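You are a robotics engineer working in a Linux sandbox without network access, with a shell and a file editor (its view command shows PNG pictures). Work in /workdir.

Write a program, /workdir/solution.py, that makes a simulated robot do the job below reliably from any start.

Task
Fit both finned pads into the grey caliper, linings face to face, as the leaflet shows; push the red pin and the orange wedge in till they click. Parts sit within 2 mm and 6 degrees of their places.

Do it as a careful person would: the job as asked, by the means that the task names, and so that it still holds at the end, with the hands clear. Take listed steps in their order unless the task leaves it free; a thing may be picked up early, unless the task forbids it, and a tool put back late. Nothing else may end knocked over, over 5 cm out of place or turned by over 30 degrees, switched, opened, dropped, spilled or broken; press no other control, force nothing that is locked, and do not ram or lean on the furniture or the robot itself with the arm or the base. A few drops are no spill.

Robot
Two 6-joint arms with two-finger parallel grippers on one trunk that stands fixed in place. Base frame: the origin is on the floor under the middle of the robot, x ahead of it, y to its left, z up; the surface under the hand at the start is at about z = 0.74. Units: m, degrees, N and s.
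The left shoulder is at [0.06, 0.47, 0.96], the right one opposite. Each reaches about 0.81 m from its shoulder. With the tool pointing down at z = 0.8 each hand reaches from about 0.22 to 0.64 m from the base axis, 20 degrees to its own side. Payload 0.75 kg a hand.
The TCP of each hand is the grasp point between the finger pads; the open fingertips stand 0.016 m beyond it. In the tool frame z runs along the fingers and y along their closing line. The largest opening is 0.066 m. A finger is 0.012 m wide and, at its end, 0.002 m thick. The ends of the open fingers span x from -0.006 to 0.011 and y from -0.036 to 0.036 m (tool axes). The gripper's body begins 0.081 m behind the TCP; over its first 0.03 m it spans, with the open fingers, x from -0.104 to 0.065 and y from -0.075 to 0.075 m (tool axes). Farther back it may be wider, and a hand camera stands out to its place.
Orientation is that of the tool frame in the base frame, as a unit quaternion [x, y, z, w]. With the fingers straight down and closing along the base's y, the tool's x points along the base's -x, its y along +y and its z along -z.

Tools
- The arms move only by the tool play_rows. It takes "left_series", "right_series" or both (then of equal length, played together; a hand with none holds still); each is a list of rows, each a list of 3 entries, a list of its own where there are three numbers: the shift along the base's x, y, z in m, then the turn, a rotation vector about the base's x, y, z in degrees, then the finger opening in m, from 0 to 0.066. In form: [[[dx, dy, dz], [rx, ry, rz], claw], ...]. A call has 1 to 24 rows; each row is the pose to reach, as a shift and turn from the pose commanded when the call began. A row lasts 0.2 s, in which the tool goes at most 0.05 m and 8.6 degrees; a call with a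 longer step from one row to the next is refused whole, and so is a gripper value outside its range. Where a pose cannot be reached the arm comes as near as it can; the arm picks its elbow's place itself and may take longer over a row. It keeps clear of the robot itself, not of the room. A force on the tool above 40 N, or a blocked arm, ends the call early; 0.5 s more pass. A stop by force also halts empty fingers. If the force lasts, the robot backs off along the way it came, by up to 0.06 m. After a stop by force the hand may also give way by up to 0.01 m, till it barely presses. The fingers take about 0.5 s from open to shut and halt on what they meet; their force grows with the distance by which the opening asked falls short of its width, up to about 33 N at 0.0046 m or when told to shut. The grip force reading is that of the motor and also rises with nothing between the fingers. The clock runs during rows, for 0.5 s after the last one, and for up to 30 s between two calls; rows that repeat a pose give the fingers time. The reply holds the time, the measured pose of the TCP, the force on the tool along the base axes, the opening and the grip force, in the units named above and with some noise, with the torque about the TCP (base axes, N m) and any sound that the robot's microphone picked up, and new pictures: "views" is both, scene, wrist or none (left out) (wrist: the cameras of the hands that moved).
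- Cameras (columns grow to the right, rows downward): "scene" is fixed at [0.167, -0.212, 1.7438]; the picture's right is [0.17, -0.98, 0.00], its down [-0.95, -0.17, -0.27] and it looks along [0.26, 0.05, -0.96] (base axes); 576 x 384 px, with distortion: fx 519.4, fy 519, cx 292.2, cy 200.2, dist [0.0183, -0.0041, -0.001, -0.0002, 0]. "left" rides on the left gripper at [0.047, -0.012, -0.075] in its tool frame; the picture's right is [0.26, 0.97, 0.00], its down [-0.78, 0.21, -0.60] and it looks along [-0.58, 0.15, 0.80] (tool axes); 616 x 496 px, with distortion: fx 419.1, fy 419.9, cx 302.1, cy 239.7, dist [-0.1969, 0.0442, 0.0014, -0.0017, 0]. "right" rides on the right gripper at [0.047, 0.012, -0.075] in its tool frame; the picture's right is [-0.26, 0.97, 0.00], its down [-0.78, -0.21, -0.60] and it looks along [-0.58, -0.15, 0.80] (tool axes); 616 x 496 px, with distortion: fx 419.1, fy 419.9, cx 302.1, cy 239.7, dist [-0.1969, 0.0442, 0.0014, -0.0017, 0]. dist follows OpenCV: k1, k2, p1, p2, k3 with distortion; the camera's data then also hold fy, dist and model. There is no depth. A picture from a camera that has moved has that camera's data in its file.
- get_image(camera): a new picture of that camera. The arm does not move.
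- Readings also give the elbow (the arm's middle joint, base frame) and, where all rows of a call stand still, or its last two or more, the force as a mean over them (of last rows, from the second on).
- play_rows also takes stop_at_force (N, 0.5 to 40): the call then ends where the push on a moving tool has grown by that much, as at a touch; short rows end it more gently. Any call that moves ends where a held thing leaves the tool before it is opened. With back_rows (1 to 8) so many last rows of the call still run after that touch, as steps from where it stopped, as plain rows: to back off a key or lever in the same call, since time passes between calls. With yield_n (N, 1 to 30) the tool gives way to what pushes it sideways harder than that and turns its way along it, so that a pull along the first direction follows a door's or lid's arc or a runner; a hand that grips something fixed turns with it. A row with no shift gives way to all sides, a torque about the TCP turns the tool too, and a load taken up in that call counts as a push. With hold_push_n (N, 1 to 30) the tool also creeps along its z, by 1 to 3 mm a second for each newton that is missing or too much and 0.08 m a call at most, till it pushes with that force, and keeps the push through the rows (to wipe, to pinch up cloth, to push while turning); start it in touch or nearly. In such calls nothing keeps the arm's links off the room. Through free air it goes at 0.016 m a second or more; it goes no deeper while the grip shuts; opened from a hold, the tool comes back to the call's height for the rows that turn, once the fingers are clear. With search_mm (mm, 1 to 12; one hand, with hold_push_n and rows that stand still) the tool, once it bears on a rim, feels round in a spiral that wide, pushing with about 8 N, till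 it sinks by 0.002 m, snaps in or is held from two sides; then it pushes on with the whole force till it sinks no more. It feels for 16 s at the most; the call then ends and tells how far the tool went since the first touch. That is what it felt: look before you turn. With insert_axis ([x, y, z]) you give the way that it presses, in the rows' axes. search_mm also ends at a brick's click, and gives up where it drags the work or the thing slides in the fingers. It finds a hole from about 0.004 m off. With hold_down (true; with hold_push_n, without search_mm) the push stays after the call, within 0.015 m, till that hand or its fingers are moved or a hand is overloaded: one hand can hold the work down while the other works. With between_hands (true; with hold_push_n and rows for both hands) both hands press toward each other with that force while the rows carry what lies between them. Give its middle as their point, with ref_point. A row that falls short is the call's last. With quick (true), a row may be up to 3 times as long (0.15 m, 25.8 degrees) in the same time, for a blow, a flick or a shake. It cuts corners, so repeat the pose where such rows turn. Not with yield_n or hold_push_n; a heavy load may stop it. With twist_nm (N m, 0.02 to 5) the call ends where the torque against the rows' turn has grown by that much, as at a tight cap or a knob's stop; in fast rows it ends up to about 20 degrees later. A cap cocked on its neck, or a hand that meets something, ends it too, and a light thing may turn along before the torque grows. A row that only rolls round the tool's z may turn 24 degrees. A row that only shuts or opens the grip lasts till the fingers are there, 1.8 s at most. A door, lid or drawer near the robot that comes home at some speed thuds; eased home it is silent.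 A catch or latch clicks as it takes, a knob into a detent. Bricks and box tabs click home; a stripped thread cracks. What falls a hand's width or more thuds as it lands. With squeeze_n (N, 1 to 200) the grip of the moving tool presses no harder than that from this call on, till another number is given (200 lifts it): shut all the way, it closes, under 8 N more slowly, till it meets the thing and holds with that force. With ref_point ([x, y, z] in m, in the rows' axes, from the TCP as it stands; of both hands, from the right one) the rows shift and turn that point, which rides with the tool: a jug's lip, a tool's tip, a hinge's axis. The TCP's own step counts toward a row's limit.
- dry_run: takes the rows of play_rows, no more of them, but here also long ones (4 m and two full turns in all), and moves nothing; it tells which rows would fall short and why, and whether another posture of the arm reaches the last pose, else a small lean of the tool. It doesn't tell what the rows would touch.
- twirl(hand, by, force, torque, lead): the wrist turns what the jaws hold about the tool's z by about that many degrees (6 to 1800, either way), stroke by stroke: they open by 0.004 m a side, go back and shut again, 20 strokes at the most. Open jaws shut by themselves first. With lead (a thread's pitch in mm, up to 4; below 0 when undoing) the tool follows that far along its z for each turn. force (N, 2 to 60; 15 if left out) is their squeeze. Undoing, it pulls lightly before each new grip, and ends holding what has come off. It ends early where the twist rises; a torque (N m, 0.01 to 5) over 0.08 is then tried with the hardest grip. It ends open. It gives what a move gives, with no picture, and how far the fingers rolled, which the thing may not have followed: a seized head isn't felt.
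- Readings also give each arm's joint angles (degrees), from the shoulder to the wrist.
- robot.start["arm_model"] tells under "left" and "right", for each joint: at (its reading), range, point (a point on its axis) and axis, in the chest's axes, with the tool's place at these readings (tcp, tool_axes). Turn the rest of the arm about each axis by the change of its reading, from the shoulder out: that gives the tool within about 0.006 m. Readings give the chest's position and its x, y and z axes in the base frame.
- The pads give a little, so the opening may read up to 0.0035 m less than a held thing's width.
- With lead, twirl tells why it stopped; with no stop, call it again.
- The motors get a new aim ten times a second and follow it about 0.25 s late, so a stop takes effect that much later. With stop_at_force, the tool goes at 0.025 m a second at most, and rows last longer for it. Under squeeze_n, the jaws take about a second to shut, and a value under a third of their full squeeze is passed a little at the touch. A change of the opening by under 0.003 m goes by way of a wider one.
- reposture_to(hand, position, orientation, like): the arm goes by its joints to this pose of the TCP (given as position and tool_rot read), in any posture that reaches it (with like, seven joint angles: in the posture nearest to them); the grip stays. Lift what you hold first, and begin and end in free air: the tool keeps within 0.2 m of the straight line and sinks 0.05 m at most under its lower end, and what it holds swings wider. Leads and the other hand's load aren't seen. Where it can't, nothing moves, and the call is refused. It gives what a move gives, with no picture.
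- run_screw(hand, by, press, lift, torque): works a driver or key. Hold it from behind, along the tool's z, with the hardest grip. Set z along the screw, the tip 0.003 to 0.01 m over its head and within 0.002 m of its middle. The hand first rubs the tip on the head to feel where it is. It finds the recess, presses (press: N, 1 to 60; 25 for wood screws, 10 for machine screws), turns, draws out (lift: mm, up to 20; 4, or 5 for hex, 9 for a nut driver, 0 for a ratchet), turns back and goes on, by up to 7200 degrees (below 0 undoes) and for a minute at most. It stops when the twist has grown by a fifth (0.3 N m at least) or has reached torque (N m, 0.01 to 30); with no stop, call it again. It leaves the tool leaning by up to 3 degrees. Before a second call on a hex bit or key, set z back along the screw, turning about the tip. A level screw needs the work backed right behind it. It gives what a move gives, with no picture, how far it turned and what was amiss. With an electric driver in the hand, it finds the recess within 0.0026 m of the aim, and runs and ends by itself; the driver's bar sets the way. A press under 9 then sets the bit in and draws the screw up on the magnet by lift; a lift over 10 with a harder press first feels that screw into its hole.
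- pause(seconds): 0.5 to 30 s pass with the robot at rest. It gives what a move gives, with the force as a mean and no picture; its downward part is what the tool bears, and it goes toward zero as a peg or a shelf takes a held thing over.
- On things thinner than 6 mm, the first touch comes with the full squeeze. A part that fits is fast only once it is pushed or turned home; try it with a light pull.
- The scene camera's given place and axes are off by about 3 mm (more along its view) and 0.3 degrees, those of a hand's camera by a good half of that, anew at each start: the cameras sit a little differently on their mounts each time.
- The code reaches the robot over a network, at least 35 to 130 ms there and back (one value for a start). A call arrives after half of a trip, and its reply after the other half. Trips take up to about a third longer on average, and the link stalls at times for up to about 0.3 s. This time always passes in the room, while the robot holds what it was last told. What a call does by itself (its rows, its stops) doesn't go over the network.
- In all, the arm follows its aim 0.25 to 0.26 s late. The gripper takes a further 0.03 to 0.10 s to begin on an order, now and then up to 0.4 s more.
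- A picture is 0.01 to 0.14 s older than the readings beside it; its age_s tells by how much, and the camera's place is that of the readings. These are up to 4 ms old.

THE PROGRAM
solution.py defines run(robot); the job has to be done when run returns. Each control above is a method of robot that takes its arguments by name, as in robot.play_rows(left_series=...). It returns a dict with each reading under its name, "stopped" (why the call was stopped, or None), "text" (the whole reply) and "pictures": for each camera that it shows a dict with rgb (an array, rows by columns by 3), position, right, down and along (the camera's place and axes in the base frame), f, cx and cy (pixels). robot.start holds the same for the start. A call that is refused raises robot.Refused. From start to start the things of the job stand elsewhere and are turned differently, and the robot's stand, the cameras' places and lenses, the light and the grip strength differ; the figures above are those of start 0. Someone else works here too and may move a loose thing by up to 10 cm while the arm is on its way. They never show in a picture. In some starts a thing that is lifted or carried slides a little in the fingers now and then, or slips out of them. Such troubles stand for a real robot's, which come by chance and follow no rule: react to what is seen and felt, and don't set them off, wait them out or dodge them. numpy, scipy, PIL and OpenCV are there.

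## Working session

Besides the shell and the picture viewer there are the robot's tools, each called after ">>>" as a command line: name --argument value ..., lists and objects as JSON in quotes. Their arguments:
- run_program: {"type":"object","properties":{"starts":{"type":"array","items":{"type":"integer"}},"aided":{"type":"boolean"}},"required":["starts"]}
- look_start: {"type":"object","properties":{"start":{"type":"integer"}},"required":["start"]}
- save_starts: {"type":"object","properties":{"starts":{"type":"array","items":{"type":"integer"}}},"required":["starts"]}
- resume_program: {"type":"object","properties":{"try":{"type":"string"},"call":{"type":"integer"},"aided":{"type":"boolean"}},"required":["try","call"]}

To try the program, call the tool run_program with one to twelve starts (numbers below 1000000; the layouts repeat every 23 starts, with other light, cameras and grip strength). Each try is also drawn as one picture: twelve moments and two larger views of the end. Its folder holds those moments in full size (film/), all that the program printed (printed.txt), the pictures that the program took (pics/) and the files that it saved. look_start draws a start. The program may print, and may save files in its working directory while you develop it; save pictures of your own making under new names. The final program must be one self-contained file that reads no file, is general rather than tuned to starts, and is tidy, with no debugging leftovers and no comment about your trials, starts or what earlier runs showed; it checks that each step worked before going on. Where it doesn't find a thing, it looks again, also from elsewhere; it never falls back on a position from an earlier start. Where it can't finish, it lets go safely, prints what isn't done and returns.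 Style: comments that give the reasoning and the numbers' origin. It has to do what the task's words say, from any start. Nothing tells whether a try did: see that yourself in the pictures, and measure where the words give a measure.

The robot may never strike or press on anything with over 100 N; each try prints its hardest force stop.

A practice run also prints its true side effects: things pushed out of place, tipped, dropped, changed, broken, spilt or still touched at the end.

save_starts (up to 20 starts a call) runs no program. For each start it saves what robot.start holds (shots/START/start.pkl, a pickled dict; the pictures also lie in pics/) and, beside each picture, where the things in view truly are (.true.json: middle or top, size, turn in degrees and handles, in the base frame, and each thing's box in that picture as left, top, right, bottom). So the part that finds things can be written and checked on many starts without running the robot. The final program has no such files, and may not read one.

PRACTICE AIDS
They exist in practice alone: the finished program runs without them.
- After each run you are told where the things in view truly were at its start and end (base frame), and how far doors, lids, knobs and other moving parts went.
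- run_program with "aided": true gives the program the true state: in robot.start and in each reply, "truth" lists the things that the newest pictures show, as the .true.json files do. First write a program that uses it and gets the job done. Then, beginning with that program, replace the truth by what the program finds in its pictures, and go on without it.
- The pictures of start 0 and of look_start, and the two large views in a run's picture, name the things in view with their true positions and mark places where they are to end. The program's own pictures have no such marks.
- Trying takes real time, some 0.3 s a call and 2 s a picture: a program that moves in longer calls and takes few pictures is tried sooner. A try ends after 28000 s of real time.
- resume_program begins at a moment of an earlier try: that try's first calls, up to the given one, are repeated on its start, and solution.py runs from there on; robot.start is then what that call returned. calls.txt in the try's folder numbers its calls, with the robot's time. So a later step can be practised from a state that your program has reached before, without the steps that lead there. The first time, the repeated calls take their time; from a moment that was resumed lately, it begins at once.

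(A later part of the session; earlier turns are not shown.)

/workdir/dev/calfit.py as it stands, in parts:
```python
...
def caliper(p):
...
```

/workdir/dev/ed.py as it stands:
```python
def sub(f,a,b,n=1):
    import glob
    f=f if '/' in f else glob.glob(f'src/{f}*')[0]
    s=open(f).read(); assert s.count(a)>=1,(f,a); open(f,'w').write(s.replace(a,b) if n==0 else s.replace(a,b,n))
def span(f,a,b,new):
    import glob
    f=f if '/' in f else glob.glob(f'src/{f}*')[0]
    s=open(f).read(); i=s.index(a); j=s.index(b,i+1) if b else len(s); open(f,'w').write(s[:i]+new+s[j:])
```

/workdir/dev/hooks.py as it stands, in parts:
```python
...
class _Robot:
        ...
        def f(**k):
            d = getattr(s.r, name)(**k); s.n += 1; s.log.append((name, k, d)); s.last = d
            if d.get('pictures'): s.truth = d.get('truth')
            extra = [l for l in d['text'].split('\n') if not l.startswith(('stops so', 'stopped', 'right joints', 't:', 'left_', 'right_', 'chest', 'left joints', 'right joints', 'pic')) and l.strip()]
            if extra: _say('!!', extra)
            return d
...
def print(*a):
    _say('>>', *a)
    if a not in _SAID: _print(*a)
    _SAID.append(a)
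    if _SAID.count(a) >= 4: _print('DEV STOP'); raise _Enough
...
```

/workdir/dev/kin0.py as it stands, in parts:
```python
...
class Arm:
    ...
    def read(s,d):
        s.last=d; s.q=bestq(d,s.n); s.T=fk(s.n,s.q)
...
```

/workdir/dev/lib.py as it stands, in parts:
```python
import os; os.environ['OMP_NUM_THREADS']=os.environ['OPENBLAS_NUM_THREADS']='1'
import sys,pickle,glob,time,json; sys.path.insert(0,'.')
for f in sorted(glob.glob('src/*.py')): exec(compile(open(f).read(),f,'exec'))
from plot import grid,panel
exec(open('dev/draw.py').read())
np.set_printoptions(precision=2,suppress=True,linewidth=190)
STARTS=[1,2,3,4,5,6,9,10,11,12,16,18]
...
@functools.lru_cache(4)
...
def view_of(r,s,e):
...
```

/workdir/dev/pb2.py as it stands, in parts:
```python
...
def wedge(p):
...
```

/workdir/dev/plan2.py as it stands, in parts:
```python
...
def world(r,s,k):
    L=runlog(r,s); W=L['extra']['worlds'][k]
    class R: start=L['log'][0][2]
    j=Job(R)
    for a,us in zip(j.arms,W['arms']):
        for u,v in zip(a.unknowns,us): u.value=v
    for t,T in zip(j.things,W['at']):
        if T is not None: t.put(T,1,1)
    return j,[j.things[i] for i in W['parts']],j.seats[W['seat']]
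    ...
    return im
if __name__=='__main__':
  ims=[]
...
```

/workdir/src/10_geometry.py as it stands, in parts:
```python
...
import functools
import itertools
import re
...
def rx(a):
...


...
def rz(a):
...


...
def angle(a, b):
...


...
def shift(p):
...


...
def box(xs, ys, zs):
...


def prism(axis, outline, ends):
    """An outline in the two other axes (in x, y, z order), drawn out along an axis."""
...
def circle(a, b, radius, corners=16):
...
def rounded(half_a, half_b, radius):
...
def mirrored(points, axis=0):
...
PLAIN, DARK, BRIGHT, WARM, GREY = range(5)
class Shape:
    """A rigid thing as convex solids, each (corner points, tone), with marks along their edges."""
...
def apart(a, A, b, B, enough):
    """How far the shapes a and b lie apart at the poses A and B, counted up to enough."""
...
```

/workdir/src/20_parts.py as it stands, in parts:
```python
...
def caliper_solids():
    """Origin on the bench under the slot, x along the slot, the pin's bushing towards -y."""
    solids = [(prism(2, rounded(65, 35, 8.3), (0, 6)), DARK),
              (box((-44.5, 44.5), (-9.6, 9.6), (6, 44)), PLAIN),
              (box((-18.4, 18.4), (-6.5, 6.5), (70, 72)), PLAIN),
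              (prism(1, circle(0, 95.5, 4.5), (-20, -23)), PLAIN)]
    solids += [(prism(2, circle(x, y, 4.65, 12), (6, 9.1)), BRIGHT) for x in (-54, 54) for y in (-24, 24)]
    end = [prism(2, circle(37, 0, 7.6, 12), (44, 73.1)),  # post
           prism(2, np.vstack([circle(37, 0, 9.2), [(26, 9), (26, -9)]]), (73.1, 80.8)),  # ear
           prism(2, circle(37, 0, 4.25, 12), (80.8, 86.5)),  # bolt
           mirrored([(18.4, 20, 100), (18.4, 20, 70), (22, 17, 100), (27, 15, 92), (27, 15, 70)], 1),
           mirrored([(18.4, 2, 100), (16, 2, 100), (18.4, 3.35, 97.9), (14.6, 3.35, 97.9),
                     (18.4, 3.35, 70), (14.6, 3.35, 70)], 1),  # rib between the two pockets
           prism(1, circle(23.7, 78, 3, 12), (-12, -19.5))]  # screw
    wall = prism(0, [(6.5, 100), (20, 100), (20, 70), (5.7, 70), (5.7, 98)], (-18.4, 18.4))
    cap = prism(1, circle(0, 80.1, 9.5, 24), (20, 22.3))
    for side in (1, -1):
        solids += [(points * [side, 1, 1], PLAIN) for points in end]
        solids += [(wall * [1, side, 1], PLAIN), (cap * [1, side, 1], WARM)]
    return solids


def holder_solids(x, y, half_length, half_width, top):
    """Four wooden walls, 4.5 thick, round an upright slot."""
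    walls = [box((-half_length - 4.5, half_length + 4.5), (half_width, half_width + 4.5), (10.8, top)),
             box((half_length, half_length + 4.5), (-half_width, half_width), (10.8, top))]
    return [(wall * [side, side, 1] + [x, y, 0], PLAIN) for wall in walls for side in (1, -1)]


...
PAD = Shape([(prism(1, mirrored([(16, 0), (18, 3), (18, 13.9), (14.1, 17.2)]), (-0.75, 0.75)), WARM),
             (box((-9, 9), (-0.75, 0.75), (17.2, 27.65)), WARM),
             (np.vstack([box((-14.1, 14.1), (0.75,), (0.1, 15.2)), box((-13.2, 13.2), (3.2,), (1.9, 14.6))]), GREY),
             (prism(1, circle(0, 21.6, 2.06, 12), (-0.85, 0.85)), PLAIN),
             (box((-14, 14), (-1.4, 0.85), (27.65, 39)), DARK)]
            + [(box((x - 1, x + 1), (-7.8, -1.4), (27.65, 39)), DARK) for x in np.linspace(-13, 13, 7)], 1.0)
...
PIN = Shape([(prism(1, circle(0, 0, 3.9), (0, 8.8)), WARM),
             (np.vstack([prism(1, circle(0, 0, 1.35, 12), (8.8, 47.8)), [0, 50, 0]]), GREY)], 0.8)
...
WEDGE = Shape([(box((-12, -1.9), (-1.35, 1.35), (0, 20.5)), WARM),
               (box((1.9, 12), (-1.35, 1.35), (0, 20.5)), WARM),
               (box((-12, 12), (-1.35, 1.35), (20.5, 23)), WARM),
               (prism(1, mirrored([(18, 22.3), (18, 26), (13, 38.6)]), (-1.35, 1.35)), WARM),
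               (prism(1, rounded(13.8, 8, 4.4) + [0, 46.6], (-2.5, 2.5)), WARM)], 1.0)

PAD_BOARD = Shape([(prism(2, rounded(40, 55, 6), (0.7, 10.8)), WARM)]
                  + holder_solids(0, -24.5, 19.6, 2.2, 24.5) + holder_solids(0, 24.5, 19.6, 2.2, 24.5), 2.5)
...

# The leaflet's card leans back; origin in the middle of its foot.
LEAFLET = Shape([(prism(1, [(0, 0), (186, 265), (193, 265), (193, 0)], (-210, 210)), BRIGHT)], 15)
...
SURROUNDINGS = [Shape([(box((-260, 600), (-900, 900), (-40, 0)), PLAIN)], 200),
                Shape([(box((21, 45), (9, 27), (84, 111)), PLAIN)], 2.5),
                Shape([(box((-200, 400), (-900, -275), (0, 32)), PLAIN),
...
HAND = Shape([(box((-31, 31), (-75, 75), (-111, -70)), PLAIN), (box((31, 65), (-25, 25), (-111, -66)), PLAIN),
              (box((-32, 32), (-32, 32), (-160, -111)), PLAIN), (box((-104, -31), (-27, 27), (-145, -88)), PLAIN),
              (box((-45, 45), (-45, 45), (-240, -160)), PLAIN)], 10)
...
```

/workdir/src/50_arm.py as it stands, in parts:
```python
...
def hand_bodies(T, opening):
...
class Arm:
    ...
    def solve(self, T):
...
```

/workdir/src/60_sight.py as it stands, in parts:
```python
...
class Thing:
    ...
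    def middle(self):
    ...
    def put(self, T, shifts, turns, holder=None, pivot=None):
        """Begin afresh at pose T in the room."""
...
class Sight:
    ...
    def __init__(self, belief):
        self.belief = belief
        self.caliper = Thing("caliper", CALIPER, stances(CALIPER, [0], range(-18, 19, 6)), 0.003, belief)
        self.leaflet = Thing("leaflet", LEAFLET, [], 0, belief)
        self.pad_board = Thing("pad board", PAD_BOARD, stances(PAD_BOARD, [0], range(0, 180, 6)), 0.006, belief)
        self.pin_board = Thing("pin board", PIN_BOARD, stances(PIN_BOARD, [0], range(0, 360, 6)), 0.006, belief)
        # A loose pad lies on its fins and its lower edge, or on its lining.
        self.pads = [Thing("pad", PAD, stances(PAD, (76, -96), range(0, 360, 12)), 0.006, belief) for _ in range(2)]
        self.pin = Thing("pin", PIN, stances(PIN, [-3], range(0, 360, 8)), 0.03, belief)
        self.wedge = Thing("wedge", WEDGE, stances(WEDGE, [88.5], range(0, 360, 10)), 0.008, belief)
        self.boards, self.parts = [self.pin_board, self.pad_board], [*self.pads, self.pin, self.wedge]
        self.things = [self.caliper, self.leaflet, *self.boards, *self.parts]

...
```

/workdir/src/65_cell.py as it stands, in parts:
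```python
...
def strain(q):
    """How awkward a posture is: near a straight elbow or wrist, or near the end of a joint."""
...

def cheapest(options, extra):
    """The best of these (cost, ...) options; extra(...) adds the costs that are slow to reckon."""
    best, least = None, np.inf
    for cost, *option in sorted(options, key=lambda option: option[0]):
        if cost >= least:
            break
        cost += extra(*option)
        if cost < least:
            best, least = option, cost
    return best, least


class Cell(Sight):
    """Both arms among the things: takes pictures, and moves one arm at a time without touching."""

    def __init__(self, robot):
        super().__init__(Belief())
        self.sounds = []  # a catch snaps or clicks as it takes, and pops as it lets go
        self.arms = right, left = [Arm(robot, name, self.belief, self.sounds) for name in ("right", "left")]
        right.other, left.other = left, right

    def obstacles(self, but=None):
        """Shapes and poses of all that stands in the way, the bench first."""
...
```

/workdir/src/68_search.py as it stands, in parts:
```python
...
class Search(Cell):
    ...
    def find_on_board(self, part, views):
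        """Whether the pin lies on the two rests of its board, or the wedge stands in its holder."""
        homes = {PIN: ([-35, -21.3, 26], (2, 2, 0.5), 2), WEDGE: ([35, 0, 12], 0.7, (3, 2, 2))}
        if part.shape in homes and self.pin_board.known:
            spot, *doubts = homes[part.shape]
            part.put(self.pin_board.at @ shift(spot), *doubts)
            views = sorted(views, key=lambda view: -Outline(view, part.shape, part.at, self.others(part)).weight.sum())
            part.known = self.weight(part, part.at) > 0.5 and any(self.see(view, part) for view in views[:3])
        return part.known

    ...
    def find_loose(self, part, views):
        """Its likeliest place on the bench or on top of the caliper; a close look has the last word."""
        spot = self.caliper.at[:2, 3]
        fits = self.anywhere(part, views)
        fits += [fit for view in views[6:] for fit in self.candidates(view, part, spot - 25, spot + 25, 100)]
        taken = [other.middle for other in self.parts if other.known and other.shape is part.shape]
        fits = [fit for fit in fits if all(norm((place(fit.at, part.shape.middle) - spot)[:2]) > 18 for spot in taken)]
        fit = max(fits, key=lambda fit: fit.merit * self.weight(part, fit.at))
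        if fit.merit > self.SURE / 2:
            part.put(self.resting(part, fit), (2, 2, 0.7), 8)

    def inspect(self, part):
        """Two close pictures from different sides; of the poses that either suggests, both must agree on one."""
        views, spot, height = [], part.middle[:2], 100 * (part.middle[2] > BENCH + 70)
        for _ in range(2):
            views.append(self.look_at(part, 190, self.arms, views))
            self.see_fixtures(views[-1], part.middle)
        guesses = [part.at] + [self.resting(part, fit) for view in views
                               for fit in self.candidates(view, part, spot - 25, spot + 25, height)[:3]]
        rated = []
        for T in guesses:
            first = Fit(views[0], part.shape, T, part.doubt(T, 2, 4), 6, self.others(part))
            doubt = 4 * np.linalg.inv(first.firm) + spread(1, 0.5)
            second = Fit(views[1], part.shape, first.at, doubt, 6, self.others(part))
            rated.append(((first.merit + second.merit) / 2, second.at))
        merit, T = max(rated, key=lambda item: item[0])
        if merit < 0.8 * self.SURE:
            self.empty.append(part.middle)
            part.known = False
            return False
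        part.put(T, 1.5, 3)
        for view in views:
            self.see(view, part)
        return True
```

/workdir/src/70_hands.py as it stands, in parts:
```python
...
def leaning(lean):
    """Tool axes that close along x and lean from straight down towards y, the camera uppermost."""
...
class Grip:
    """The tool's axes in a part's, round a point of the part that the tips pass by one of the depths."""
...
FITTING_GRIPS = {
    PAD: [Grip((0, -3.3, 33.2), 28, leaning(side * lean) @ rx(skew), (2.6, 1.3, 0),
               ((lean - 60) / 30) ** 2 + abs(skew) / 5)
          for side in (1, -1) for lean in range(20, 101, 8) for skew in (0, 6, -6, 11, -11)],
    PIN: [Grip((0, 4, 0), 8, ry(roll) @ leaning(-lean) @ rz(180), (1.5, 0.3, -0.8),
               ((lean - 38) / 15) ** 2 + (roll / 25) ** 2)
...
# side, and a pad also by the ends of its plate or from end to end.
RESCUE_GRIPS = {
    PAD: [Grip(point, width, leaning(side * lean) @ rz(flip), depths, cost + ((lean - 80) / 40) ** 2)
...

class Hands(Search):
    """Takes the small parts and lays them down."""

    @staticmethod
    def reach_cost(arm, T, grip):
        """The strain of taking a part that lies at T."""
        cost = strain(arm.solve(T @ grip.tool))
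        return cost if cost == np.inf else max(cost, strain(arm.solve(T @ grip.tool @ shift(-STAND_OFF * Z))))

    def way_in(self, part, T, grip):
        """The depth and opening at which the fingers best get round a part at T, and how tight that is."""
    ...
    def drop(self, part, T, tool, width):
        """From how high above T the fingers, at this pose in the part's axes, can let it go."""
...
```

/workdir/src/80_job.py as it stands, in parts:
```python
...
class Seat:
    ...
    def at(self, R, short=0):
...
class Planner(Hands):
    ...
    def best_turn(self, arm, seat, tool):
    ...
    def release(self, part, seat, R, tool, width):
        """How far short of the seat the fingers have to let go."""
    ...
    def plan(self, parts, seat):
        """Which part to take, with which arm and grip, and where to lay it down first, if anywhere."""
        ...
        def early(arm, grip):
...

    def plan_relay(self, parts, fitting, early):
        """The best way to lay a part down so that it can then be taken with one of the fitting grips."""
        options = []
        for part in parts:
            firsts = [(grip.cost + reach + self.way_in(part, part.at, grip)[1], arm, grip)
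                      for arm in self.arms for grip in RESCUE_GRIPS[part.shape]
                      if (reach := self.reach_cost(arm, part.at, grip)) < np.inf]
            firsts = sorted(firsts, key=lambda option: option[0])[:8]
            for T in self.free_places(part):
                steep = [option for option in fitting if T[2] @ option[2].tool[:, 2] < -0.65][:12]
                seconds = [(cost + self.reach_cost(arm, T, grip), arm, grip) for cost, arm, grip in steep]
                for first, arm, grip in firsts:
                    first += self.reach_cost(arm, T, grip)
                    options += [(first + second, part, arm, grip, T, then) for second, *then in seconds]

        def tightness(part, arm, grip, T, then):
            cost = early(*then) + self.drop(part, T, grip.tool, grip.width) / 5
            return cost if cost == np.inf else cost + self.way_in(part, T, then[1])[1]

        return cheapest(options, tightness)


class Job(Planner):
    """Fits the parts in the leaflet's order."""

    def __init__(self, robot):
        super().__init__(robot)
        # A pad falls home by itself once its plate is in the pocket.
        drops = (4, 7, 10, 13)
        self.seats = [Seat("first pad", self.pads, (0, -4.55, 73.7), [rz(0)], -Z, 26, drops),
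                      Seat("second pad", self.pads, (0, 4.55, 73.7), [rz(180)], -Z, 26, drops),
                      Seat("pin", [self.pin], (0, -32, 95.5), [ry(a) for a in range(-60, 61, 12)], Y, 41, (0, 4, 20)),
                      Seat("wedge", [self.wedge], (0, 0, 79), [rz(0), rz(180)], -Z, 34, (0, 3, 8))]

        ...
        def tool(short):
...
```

View /workdir/v/a.png

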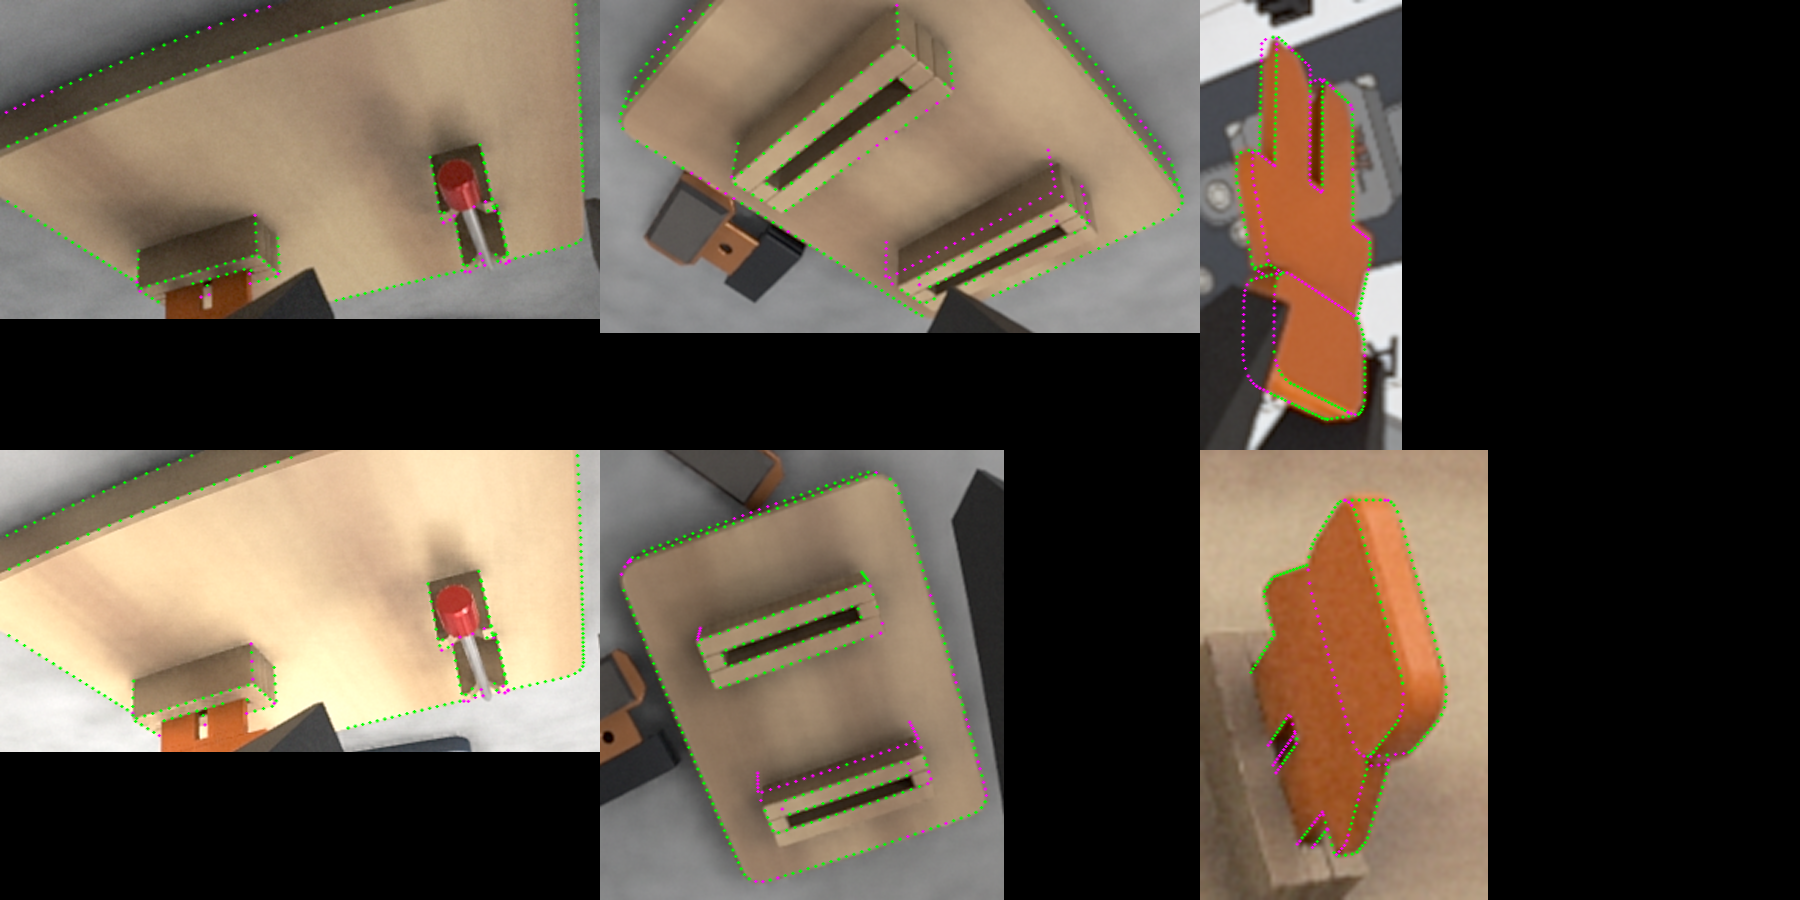

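```bash
cd /workdir
python3 - <<'E'
exec(open('dev/ed.py').read())
span('20','    solids = [(prism(2, rounded(65, 35','    for side in (1, -1):','''    solids = [(prism(2, rounded(65, 35, 8.3), (1.5, 7.5)), DARK),
              (box((-44.5, 44.5), (-9.6, 9.6), (7.5, 45.5)), PLAIN),
              (box((-18.4, 18.4), (-6.5, 6.5), (71.5, 73.5)), PLAIN),
              (prism(1, circle(0, 97, 4.5), (-20, -23)), PLAIN)]
    solids += [(prism(2, circle(x, y, 4.65, 12), (7.5, 10.6)), BRIGHT) for x in (-54, 54) for y in (-24, 24)]
    end = [prism(2, circle(37, 0, 7.6, 12), (45.5, 74.6)),  # post
           prism(2, np.vstack([circle(37, 0, 9.2), [(26, 9), (26, -9)]]), (74.6, 82.3)),  # ear
           prism(2, circle(37, 0, 4.25, 12), (82.3, 88)),  # bolt
           mirrored([(18.4, 20, 101.5), (18.4, 20, 71.5), (22, 17, 101.5), (27, 15, 93.5), (27, 15, 71.5)], 1),
           mirrored([(18.4, 2, 101.5), (16, 2, 101.5), (18.4, 3.35, 99.4), (14.6, 3.35, 99.4),
                     (18.4, 3.35, 71.5), (14.6, 3.35, 71.5)], 1),  # rib between the two pockets
           prism(1, circle(23.7, 79.5, 3, 12), (-12, -19.5))]  # screw
    wall = prism(0, [(6.5, 101.5), (20, 101.5), (20, 71.5), (5.7, 71.5), (5.7, 99.5)], (-18.4, 18.4))
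    cap = prism(1, circle(0, 81.6, 9.5, 24), (20, 22.3))
''')
span('20','    """Four wooden walls','    return [(wall','''    """Four wooden walls, 5 thick, round an upright slot."""
    walls = [box((-half_length - 5, half_length + 5), (half_width, half_width + 5), (11.5, 24.2)),
             box((half_length, half_length + 5), (-half_width, half_width), (11.5, 24.2))]
''')
span('20','PAD_BOARD = ','# The leaflet','''PAD_BOARD = Shape([(prism(2, rounded(39.8, 54.7, 6), (1.3, 11.5)), WARM)]
                  + holder_solids(0, -23.7, 18.7, 2.3) + holder_solids(0, 26.2, 18.7, 2.3), 2.5)

PIN_BOARD = Shape([(prism(2, rounded(64.7, 54.7, 6), (1.3, 11.5)), WARM)] + holder_solids(34.8, 0, 12.4, 1.5)
                  + [(prism(1, [(-35, 11.5), (-35, 24.8), (x, 28.6), (x, 11.5)], (y - 2, y + 2)), PLAIN)
                     for x in (-41, -29) for y in (-8.4, 20)], 2.5)

''')
sub('20','(13, 38.6)]','(13.1, 38.3)]'); sub('20','rounded(13.8, 8, 4.4) + [0, 46.6]','rounded(13.6, 8.05, 4.1) + [0, 46.35]')
sub('20','(84, 111)','(85, 112.5)')
sub('60','range(0, 180, 6)','range(0, 360, 6)')
sub('80','73.7)','75.2)',0); sub('80','(0, -32, 95.5)','(0, -31.9, 96.9)'); sub('80','(0, 0, 79)','(0, 0, 79.6)'); sub('80','-Z, 34,','-Z, 35,')
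sub('68','spot + 25, 100)','spot + 25, 102)'); sub('68','100 * (part.middle[2]','102 * (part.middle[2]')
sub('68','[-35, -21.3, 26]','[-35, -21, 26]')
span('70','RESCUE_GRIPS = {','class Hands','''LEANS = [(lean, skew, flip) for lean in range(-60, 61, 10) for skew in (0, 8, -8, 15, -15) for flip in (0, 180)]


def any_way(point, width, uprights, depths, cost):
    """Grips from all round each of the part's turns that stand for upright."""
    return [Grip(point, width, upright @ leaning(lean) @ rx(skew) @ rz(flip), depths,
                 cost + (lean / 40) ** 2 + (skew * width / 250) ** 2 + abs(skew) / 15)
            for upright in uprights for lean, skew, flip in LEANS]


RESCUE_GRIPS = {
    PAD: any_way((0, -3.3, 33.2), 28, (rx(-76), rx(96)), (2.6, 1.3, 0), 0)
    + any_way((0, 0, 9), 36, (rx(-76), rx(96)), (3, 2, 1), 2)
    + any_way((0, -3.3, 20), 39.5, (rx(-76) @ rz(90), rx(96) @ rz(90)), (2.4, 1.7, 1), 2),
    PIN: any_way((0, 4.5, 0), 8, [np.eye(3)], (2, 0.6, -0.8), 0),
    WEDGE: any_way((0, 0, 47), 27.6, (rx(-90), rx(0), rx(90)), (3, 1, -0.7), 0),
}


''')
sub('dev/plan2.py',"t.put(T,1,1)","t.put(T@shift(-1.5*Z) if t is j.caliper and r<=20 else T,1,1)")
span('dev/plan2.py',"if __name__",None,'''def tell(j,parts,seat):
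    o='';t0=time.time()
    try:
        for _ in range(3):
            th,arm,g,T=j.plan(parts,seat); o+='%s%.0f/%.0f/%.0f(%.1f %.1f)'%(arm.name[0],g.width,angle((th.at@g.tool)[:3,2],-Z),90-angle((th.at@g.tool)[:3,1],Z),j.reach_cost(arm,th.at,g),j.way_in(th,th.at,g)[1])
            if T is None: break
            th.put(T,1,1); o+='>'
    except Trouble as e: o+='FAIL'
    return o+' %.0fs'%(time.time()-t0)
def one(a): return a,tell(*world(*a))
if __name__=='__main__':
    import multiprocessing as mp
    for r in mp.Pool(2).imap(one,[tuple(map(int,a.split(':'))) for a in sys.argv[1:]]): print(*r,flush=True)
''')
E
python3 dev/plan2.py 20:3:{1,2,3} 20:10:{3,4} 20:22:{1,2} 20:4:{1,2}; python3 dev/plan1.py 13
```

```text
Traceback (most recent call last):
  File "/workdir/dev/plan2.py", line 1, in <module>
    from lib import *
  File "/workdir/dev/lib.py", line 3, in <module>
    for f in sorted(glob.glob('src/*.py')): exec(compile(open(f).read(),f,'exec'))
                                            ~~~~^^^^^^^^^^^^^^^^^^^^^^^^^^^^^^^^^^
  File "src/20_parts.py", line 64, in <module>
    + holder_solids(0, -23.7, 18.7, 2.3) + holder_solids(0, 26.2, 18.7, 2.3), 2.5)
      ~~~~~~~~~~~~~^^^^^^^^^^^^^^^^^^^^^
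TypeError: holder_solids() missing 1 required positional argument: 'top'
Traceback (most recent call last):
  File "/workdir/dev/plan1.py", line 1, in <module>
    from lib import *
  File "/workdir/dev/lib.py", line 3, in <module>
    for f in sorted(glob.glob('src/*.py')): exec(compile(open(f).read(),f,'exec'))
                                            ~~~~^^^^^^^^^^^^^^^^^^^^^^^^^^^^^^^^^^
  File "src/20_parts.py", line 64, in <module>
    + holder_solids(0, -23.7, 18.7, 2.3) + holder_solids(0, 26.2, 18.7, 2.3), 2.5)
      ~~~~~~~~~~~~~^^^^^^^^^^^^^^^^^^^^^
TypeError: holder_solids() missing 1 required positional argument: 'top'
```

```bash
cd /workdir && python3 - <<'E'
exec(open('dev/ed.py').read())
sub('20','half_width, top):','half_width):')
sub('10','import itertools','import heapq\nimport itertools')
span('65','def cheapest(','class Cell','''def ranked(options, extra):
    """The feasible (cost, ...) options, best first; extra(...) adds the costs that are slow to reckon."""
    heap = sorted((cost, k, False) for k, (cost, *_) in enumerate(options))
    while heap and heap[0][0] < np.inf:
        cost, k, complete = heapq.heappop(heap)
        if complete:
            yield cost, *options[k][1:]
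        else:
            heapq.heappush(heap, (cost + extra(*options[k][1:]), k, True))


def cheapest(options, extra):
    """The best option, empty if there is none, and its cost."""
    cost, *best = next(ranked(options, extra), [np.inf])
    return best, cost


''')
span('80','    def plan_relay(','class Job','''    def plan_relay(self, parts, fitting, early):
        """The best way to lay a part down so that it can then be taken with one of the fitting grips."""
        rescues = ranked([(grip.cost + self.reach_cost(arm, part.at, grip), part, arm, grip)
                          for part in parts for grip in RESCUE_GRIPS[part.shape] for arm in self.arms],
                         lambda part, arm, grip: self.way_in(part, part.at, grip)[1])
        places, options = functools.cache(self.free_places), []

        @functools.cache
        def retakes(part, k):
            T = places(part)[k]
            steep = [option for option in fitting if T[2] @ option[2].tool[:, 2] < -0.65][:10]
            return [(cost + self.reach_cost(arm, T, grip), arm, grip) for cost, arm, grip in steep] + [(np.inf,)]

        def bound(part, k):
            return min(cost for cost, *_ in retakes(part, k))

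        @functools.cache
        def retake(part, k):
            return cheapest(retakes(part, k),
                            lambda arm, grip: early(arm, grip) + self.way_in(part, places(part)[k], grip)[1])[1]

        def tightness(part, arm, grip, T, k):
            cost = self.drop(part, T, grip.tool, grip.width) / 5
            return cost if cost == np.inf else cost + retake(part, k) - bound(part, k)

        for cost, part, arm, grip in itertools.islice(rescues, 10):
            options += [(cost + self.reach_cost(arm, T, grip) + bound(part, k), part, arm, grip, T, k)
                        for k, T in enumerate(places(part)) if bound(part, k) < np.inf]
        return cheapest(options, tightness)


''')
sub('70','''        cost = strain(arm.solve(T @ grip.tool))
''','''        cost = strain(arm.solve(T @ grip.tool)) if T[2] @ grip.tool[:, 2] < -0.3 else np.inf
''')
E
python3 dev/plan2.py 20:3:{1,2,3} 20:10:{3,4} 20:22:{1,2} 20:4:{1,2}; python3 dev/plan1.py 13
```

```text
(20, 3, 1) l28/20/-11(0.0 2.5) 6s
(20, 3, 2) l28/8/1(0.0 0.0) 0s
(20, 3, 3) l40/1/-0(0.0 0.3)>r28/0/0(0.0 0.0) 5s
(20, 10, 3) FAIL 1s
(20, 10, 4) FAIL 1s
(20, 22, 1) l28/31/6(0.0 2.6)>r28/14/11(0.0 1.0) 2s
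(20, 22, 2) l28/30/8(0.0 2.4)>r28/14/11(0.0 1.0) 2s
(20, 4, 1) r36/16/1(0.0 1.2)>r28/32/0(0.0 0.0) 7s
(20, 4, 2) r36/15/-1(0.0 1.0)>r28/32/0(0.0 0.0) 6s
13 [500.  80.] l28/60/-6(0.7 0.5) | l28/76/0(0.0 2.0)>r28/68/-0(0.0 0.0) | r8/40/-12(0.4 1.0) | FAIL no hand can take the | 6s
```

```bash
cd /workdir && cat > dev/diag.py <<'E'
from plan2 import *
import plan1
def diag(j,part,grips):
    names=['bench','nipple','nb']+[t.name for t in j.things if t.known and t is not part]; rows=[]
    for g in grips:
      for a in j.arms:
        reach=j.reach_cost(a,part.at,g)
        if reach==np.inf: continue
        T=part.at@g.at(g.depths[-1])
        rs=[(round(min(apart(sh,at,*o,10)-5*(sh is HAND) for sh,at in hand_bodies(T,g.width+5)[k]),1),n+' FH'[1+(k.start==2)]) for n,o in zip(names,j.obstacles(part)) for k in(slice(0,2),slice(2,3))]
        rows.append((min(rs),a.name[0],g.width,round(reach,1),T[:3,2].round(2).tolist(),T[:3,0].round(1).tolist(),a.solve(T).round().tolist()))
    for r in sorted(rows,reverse=True)[:6]: print(*r)
j,parts,seat=world(20,10,3); diag(j,min(parts,key=lambda p:p.middle[2]),RESCUE_GRIPS[PAD])
j=plan1.world(13); diag(j,j.wedge,FITTING_GRIPS[WEDGE])
for p,s in zip(j.parts,j.seats[:3]): p.put(j.caliper.at@s.at(s.turns[0]),1,1,j.caliper)
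s=j.seats[3]
print(sorted([(round(j.best_turn(a,s,g.tool)[0],1),a.name[0],round(angle(g.axes[:,2],-Z)),round(j.reach_cost(a,j.wedge.at,g),1),j.release(j.wedge,s,j.best_turn(a,s,g.tool)[1],g.tool,g.width)) for a in j.arms for g in FITTING_GRIPS[WEDGE][::5]])[:20:2])
E
python3 dev/diag.py | sed 's/np.float64//g'
```

```text
(1.7, 'benchF') l 28 2.4 [0.08, -0.5, -0.86] [-0.0, -0.9, 0.5] [-46.0, 65.0, 44.0, -30.0, 43.0, -118.0]
(1.2, 'benchF') l 28 0.4 [0.08, -0.64, -0.77] [0.0, 0.8, -0.6] [-44.0, 62.0, 53.0, -47.0, 34.0, 77.0]
(-0.2, 'benchF') l 28 0.6 [0.2, -0.49, -0.85] [0.0, 0.9, -0.5] [-48.0, 61.0, 51.0, -23.0, 33.0, 55.0]
(-0.2, 'benchF') l 28 0.2 [0.2, -0.49, -0.85] [-0.0, -0.9, 0.5] [-48.0, 61.0, 54.0, -24.0, 31.0, -123.0]
(-0.4, 'benchF') l 28 0.1 [0.2, -0.63, -0.75] [0.0, 0.8, -0.6] [-46.0, 59.0, 61.0, -46.0, 23.0, 76.0]
(-0.9, 'pad boardH') l 28 0.2 [0.08, -0.64, -0.77] [-0.0, -0.8, 0.6] [-44.0, 62.0, 55.0, -49.0, 33.0, -100.0]
(5, 'benchH') r 27.6 9.2 [-0.01, -0.36, -0.93] [-0.5, -0.8, 0.3] [51.0, 60.0, 41.0, -13.0, 96.0, -6.0]
(5, 'benchH') r 27.6 2.2 [-0.25, -0.03, -0.97] [-0.6, -0.8, 0.2] [43.0, 55.0, 50.0, 8.0, 87.0, -14.0]
(5, 'benchH') r 27.6 1.7 [0.31, 0.46, -0.83] [0.5, 0.7, 0.6] [43.0, 28.0, 109.0, 37.0, 12.0, 133.0]
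(5, 'benchH') r 27.6 1.5 [-0.18, -0.08, -0.98] [-0.6, -0.8, 0.2] [44.0, 53.0, 52.0, 4.0, 86.0, -12.0]
(5, 'benchH') r 27.6 1.2 [0.34, 0.69, -0.64] [0.4, 0.5, 0.8] [38.0, 30.0, 117.0, 126.0, 24.0, 39.0]
(5, 'benchH') r 27.6 1.0 [-0.1, -0.14, -0.98] [-0.6, -0.8, 0.2] [47.0, 52.0, 54.0, -2.0, 84.0, -9.0]
[((0.0), 'l', 26, inf, 0), ((0.0), 'l', 34, inf, 0), ((0.0), 'l', 42, inf, 0), ((0.0), 'l', 50, inf, 0), ((0.0), 'l', 58, inf, 0), ((0.0), 'l', 66, inf, 0), ((0.0), 'l', 74, inf, 0), ((0.0), 'l', 82, inf, 0), ((0.0), 'l', 90, inf, inf), ((0.0), 'r', 74, inf, 0)]
```

```bash
cd /workdir && wc -l src/*
```

```text
  235 src/10_geometry.py
   96 src/20_parts.py
  257 src/30_view.py
   61 src/40_belief.py
  262 src/50_arm.py
  121 src/60_sight.py
  140 src/65_cell.py
  128 src/68_search.py
  157 src/70_hands.py
  323 src/80_job.py
 1780 total
```

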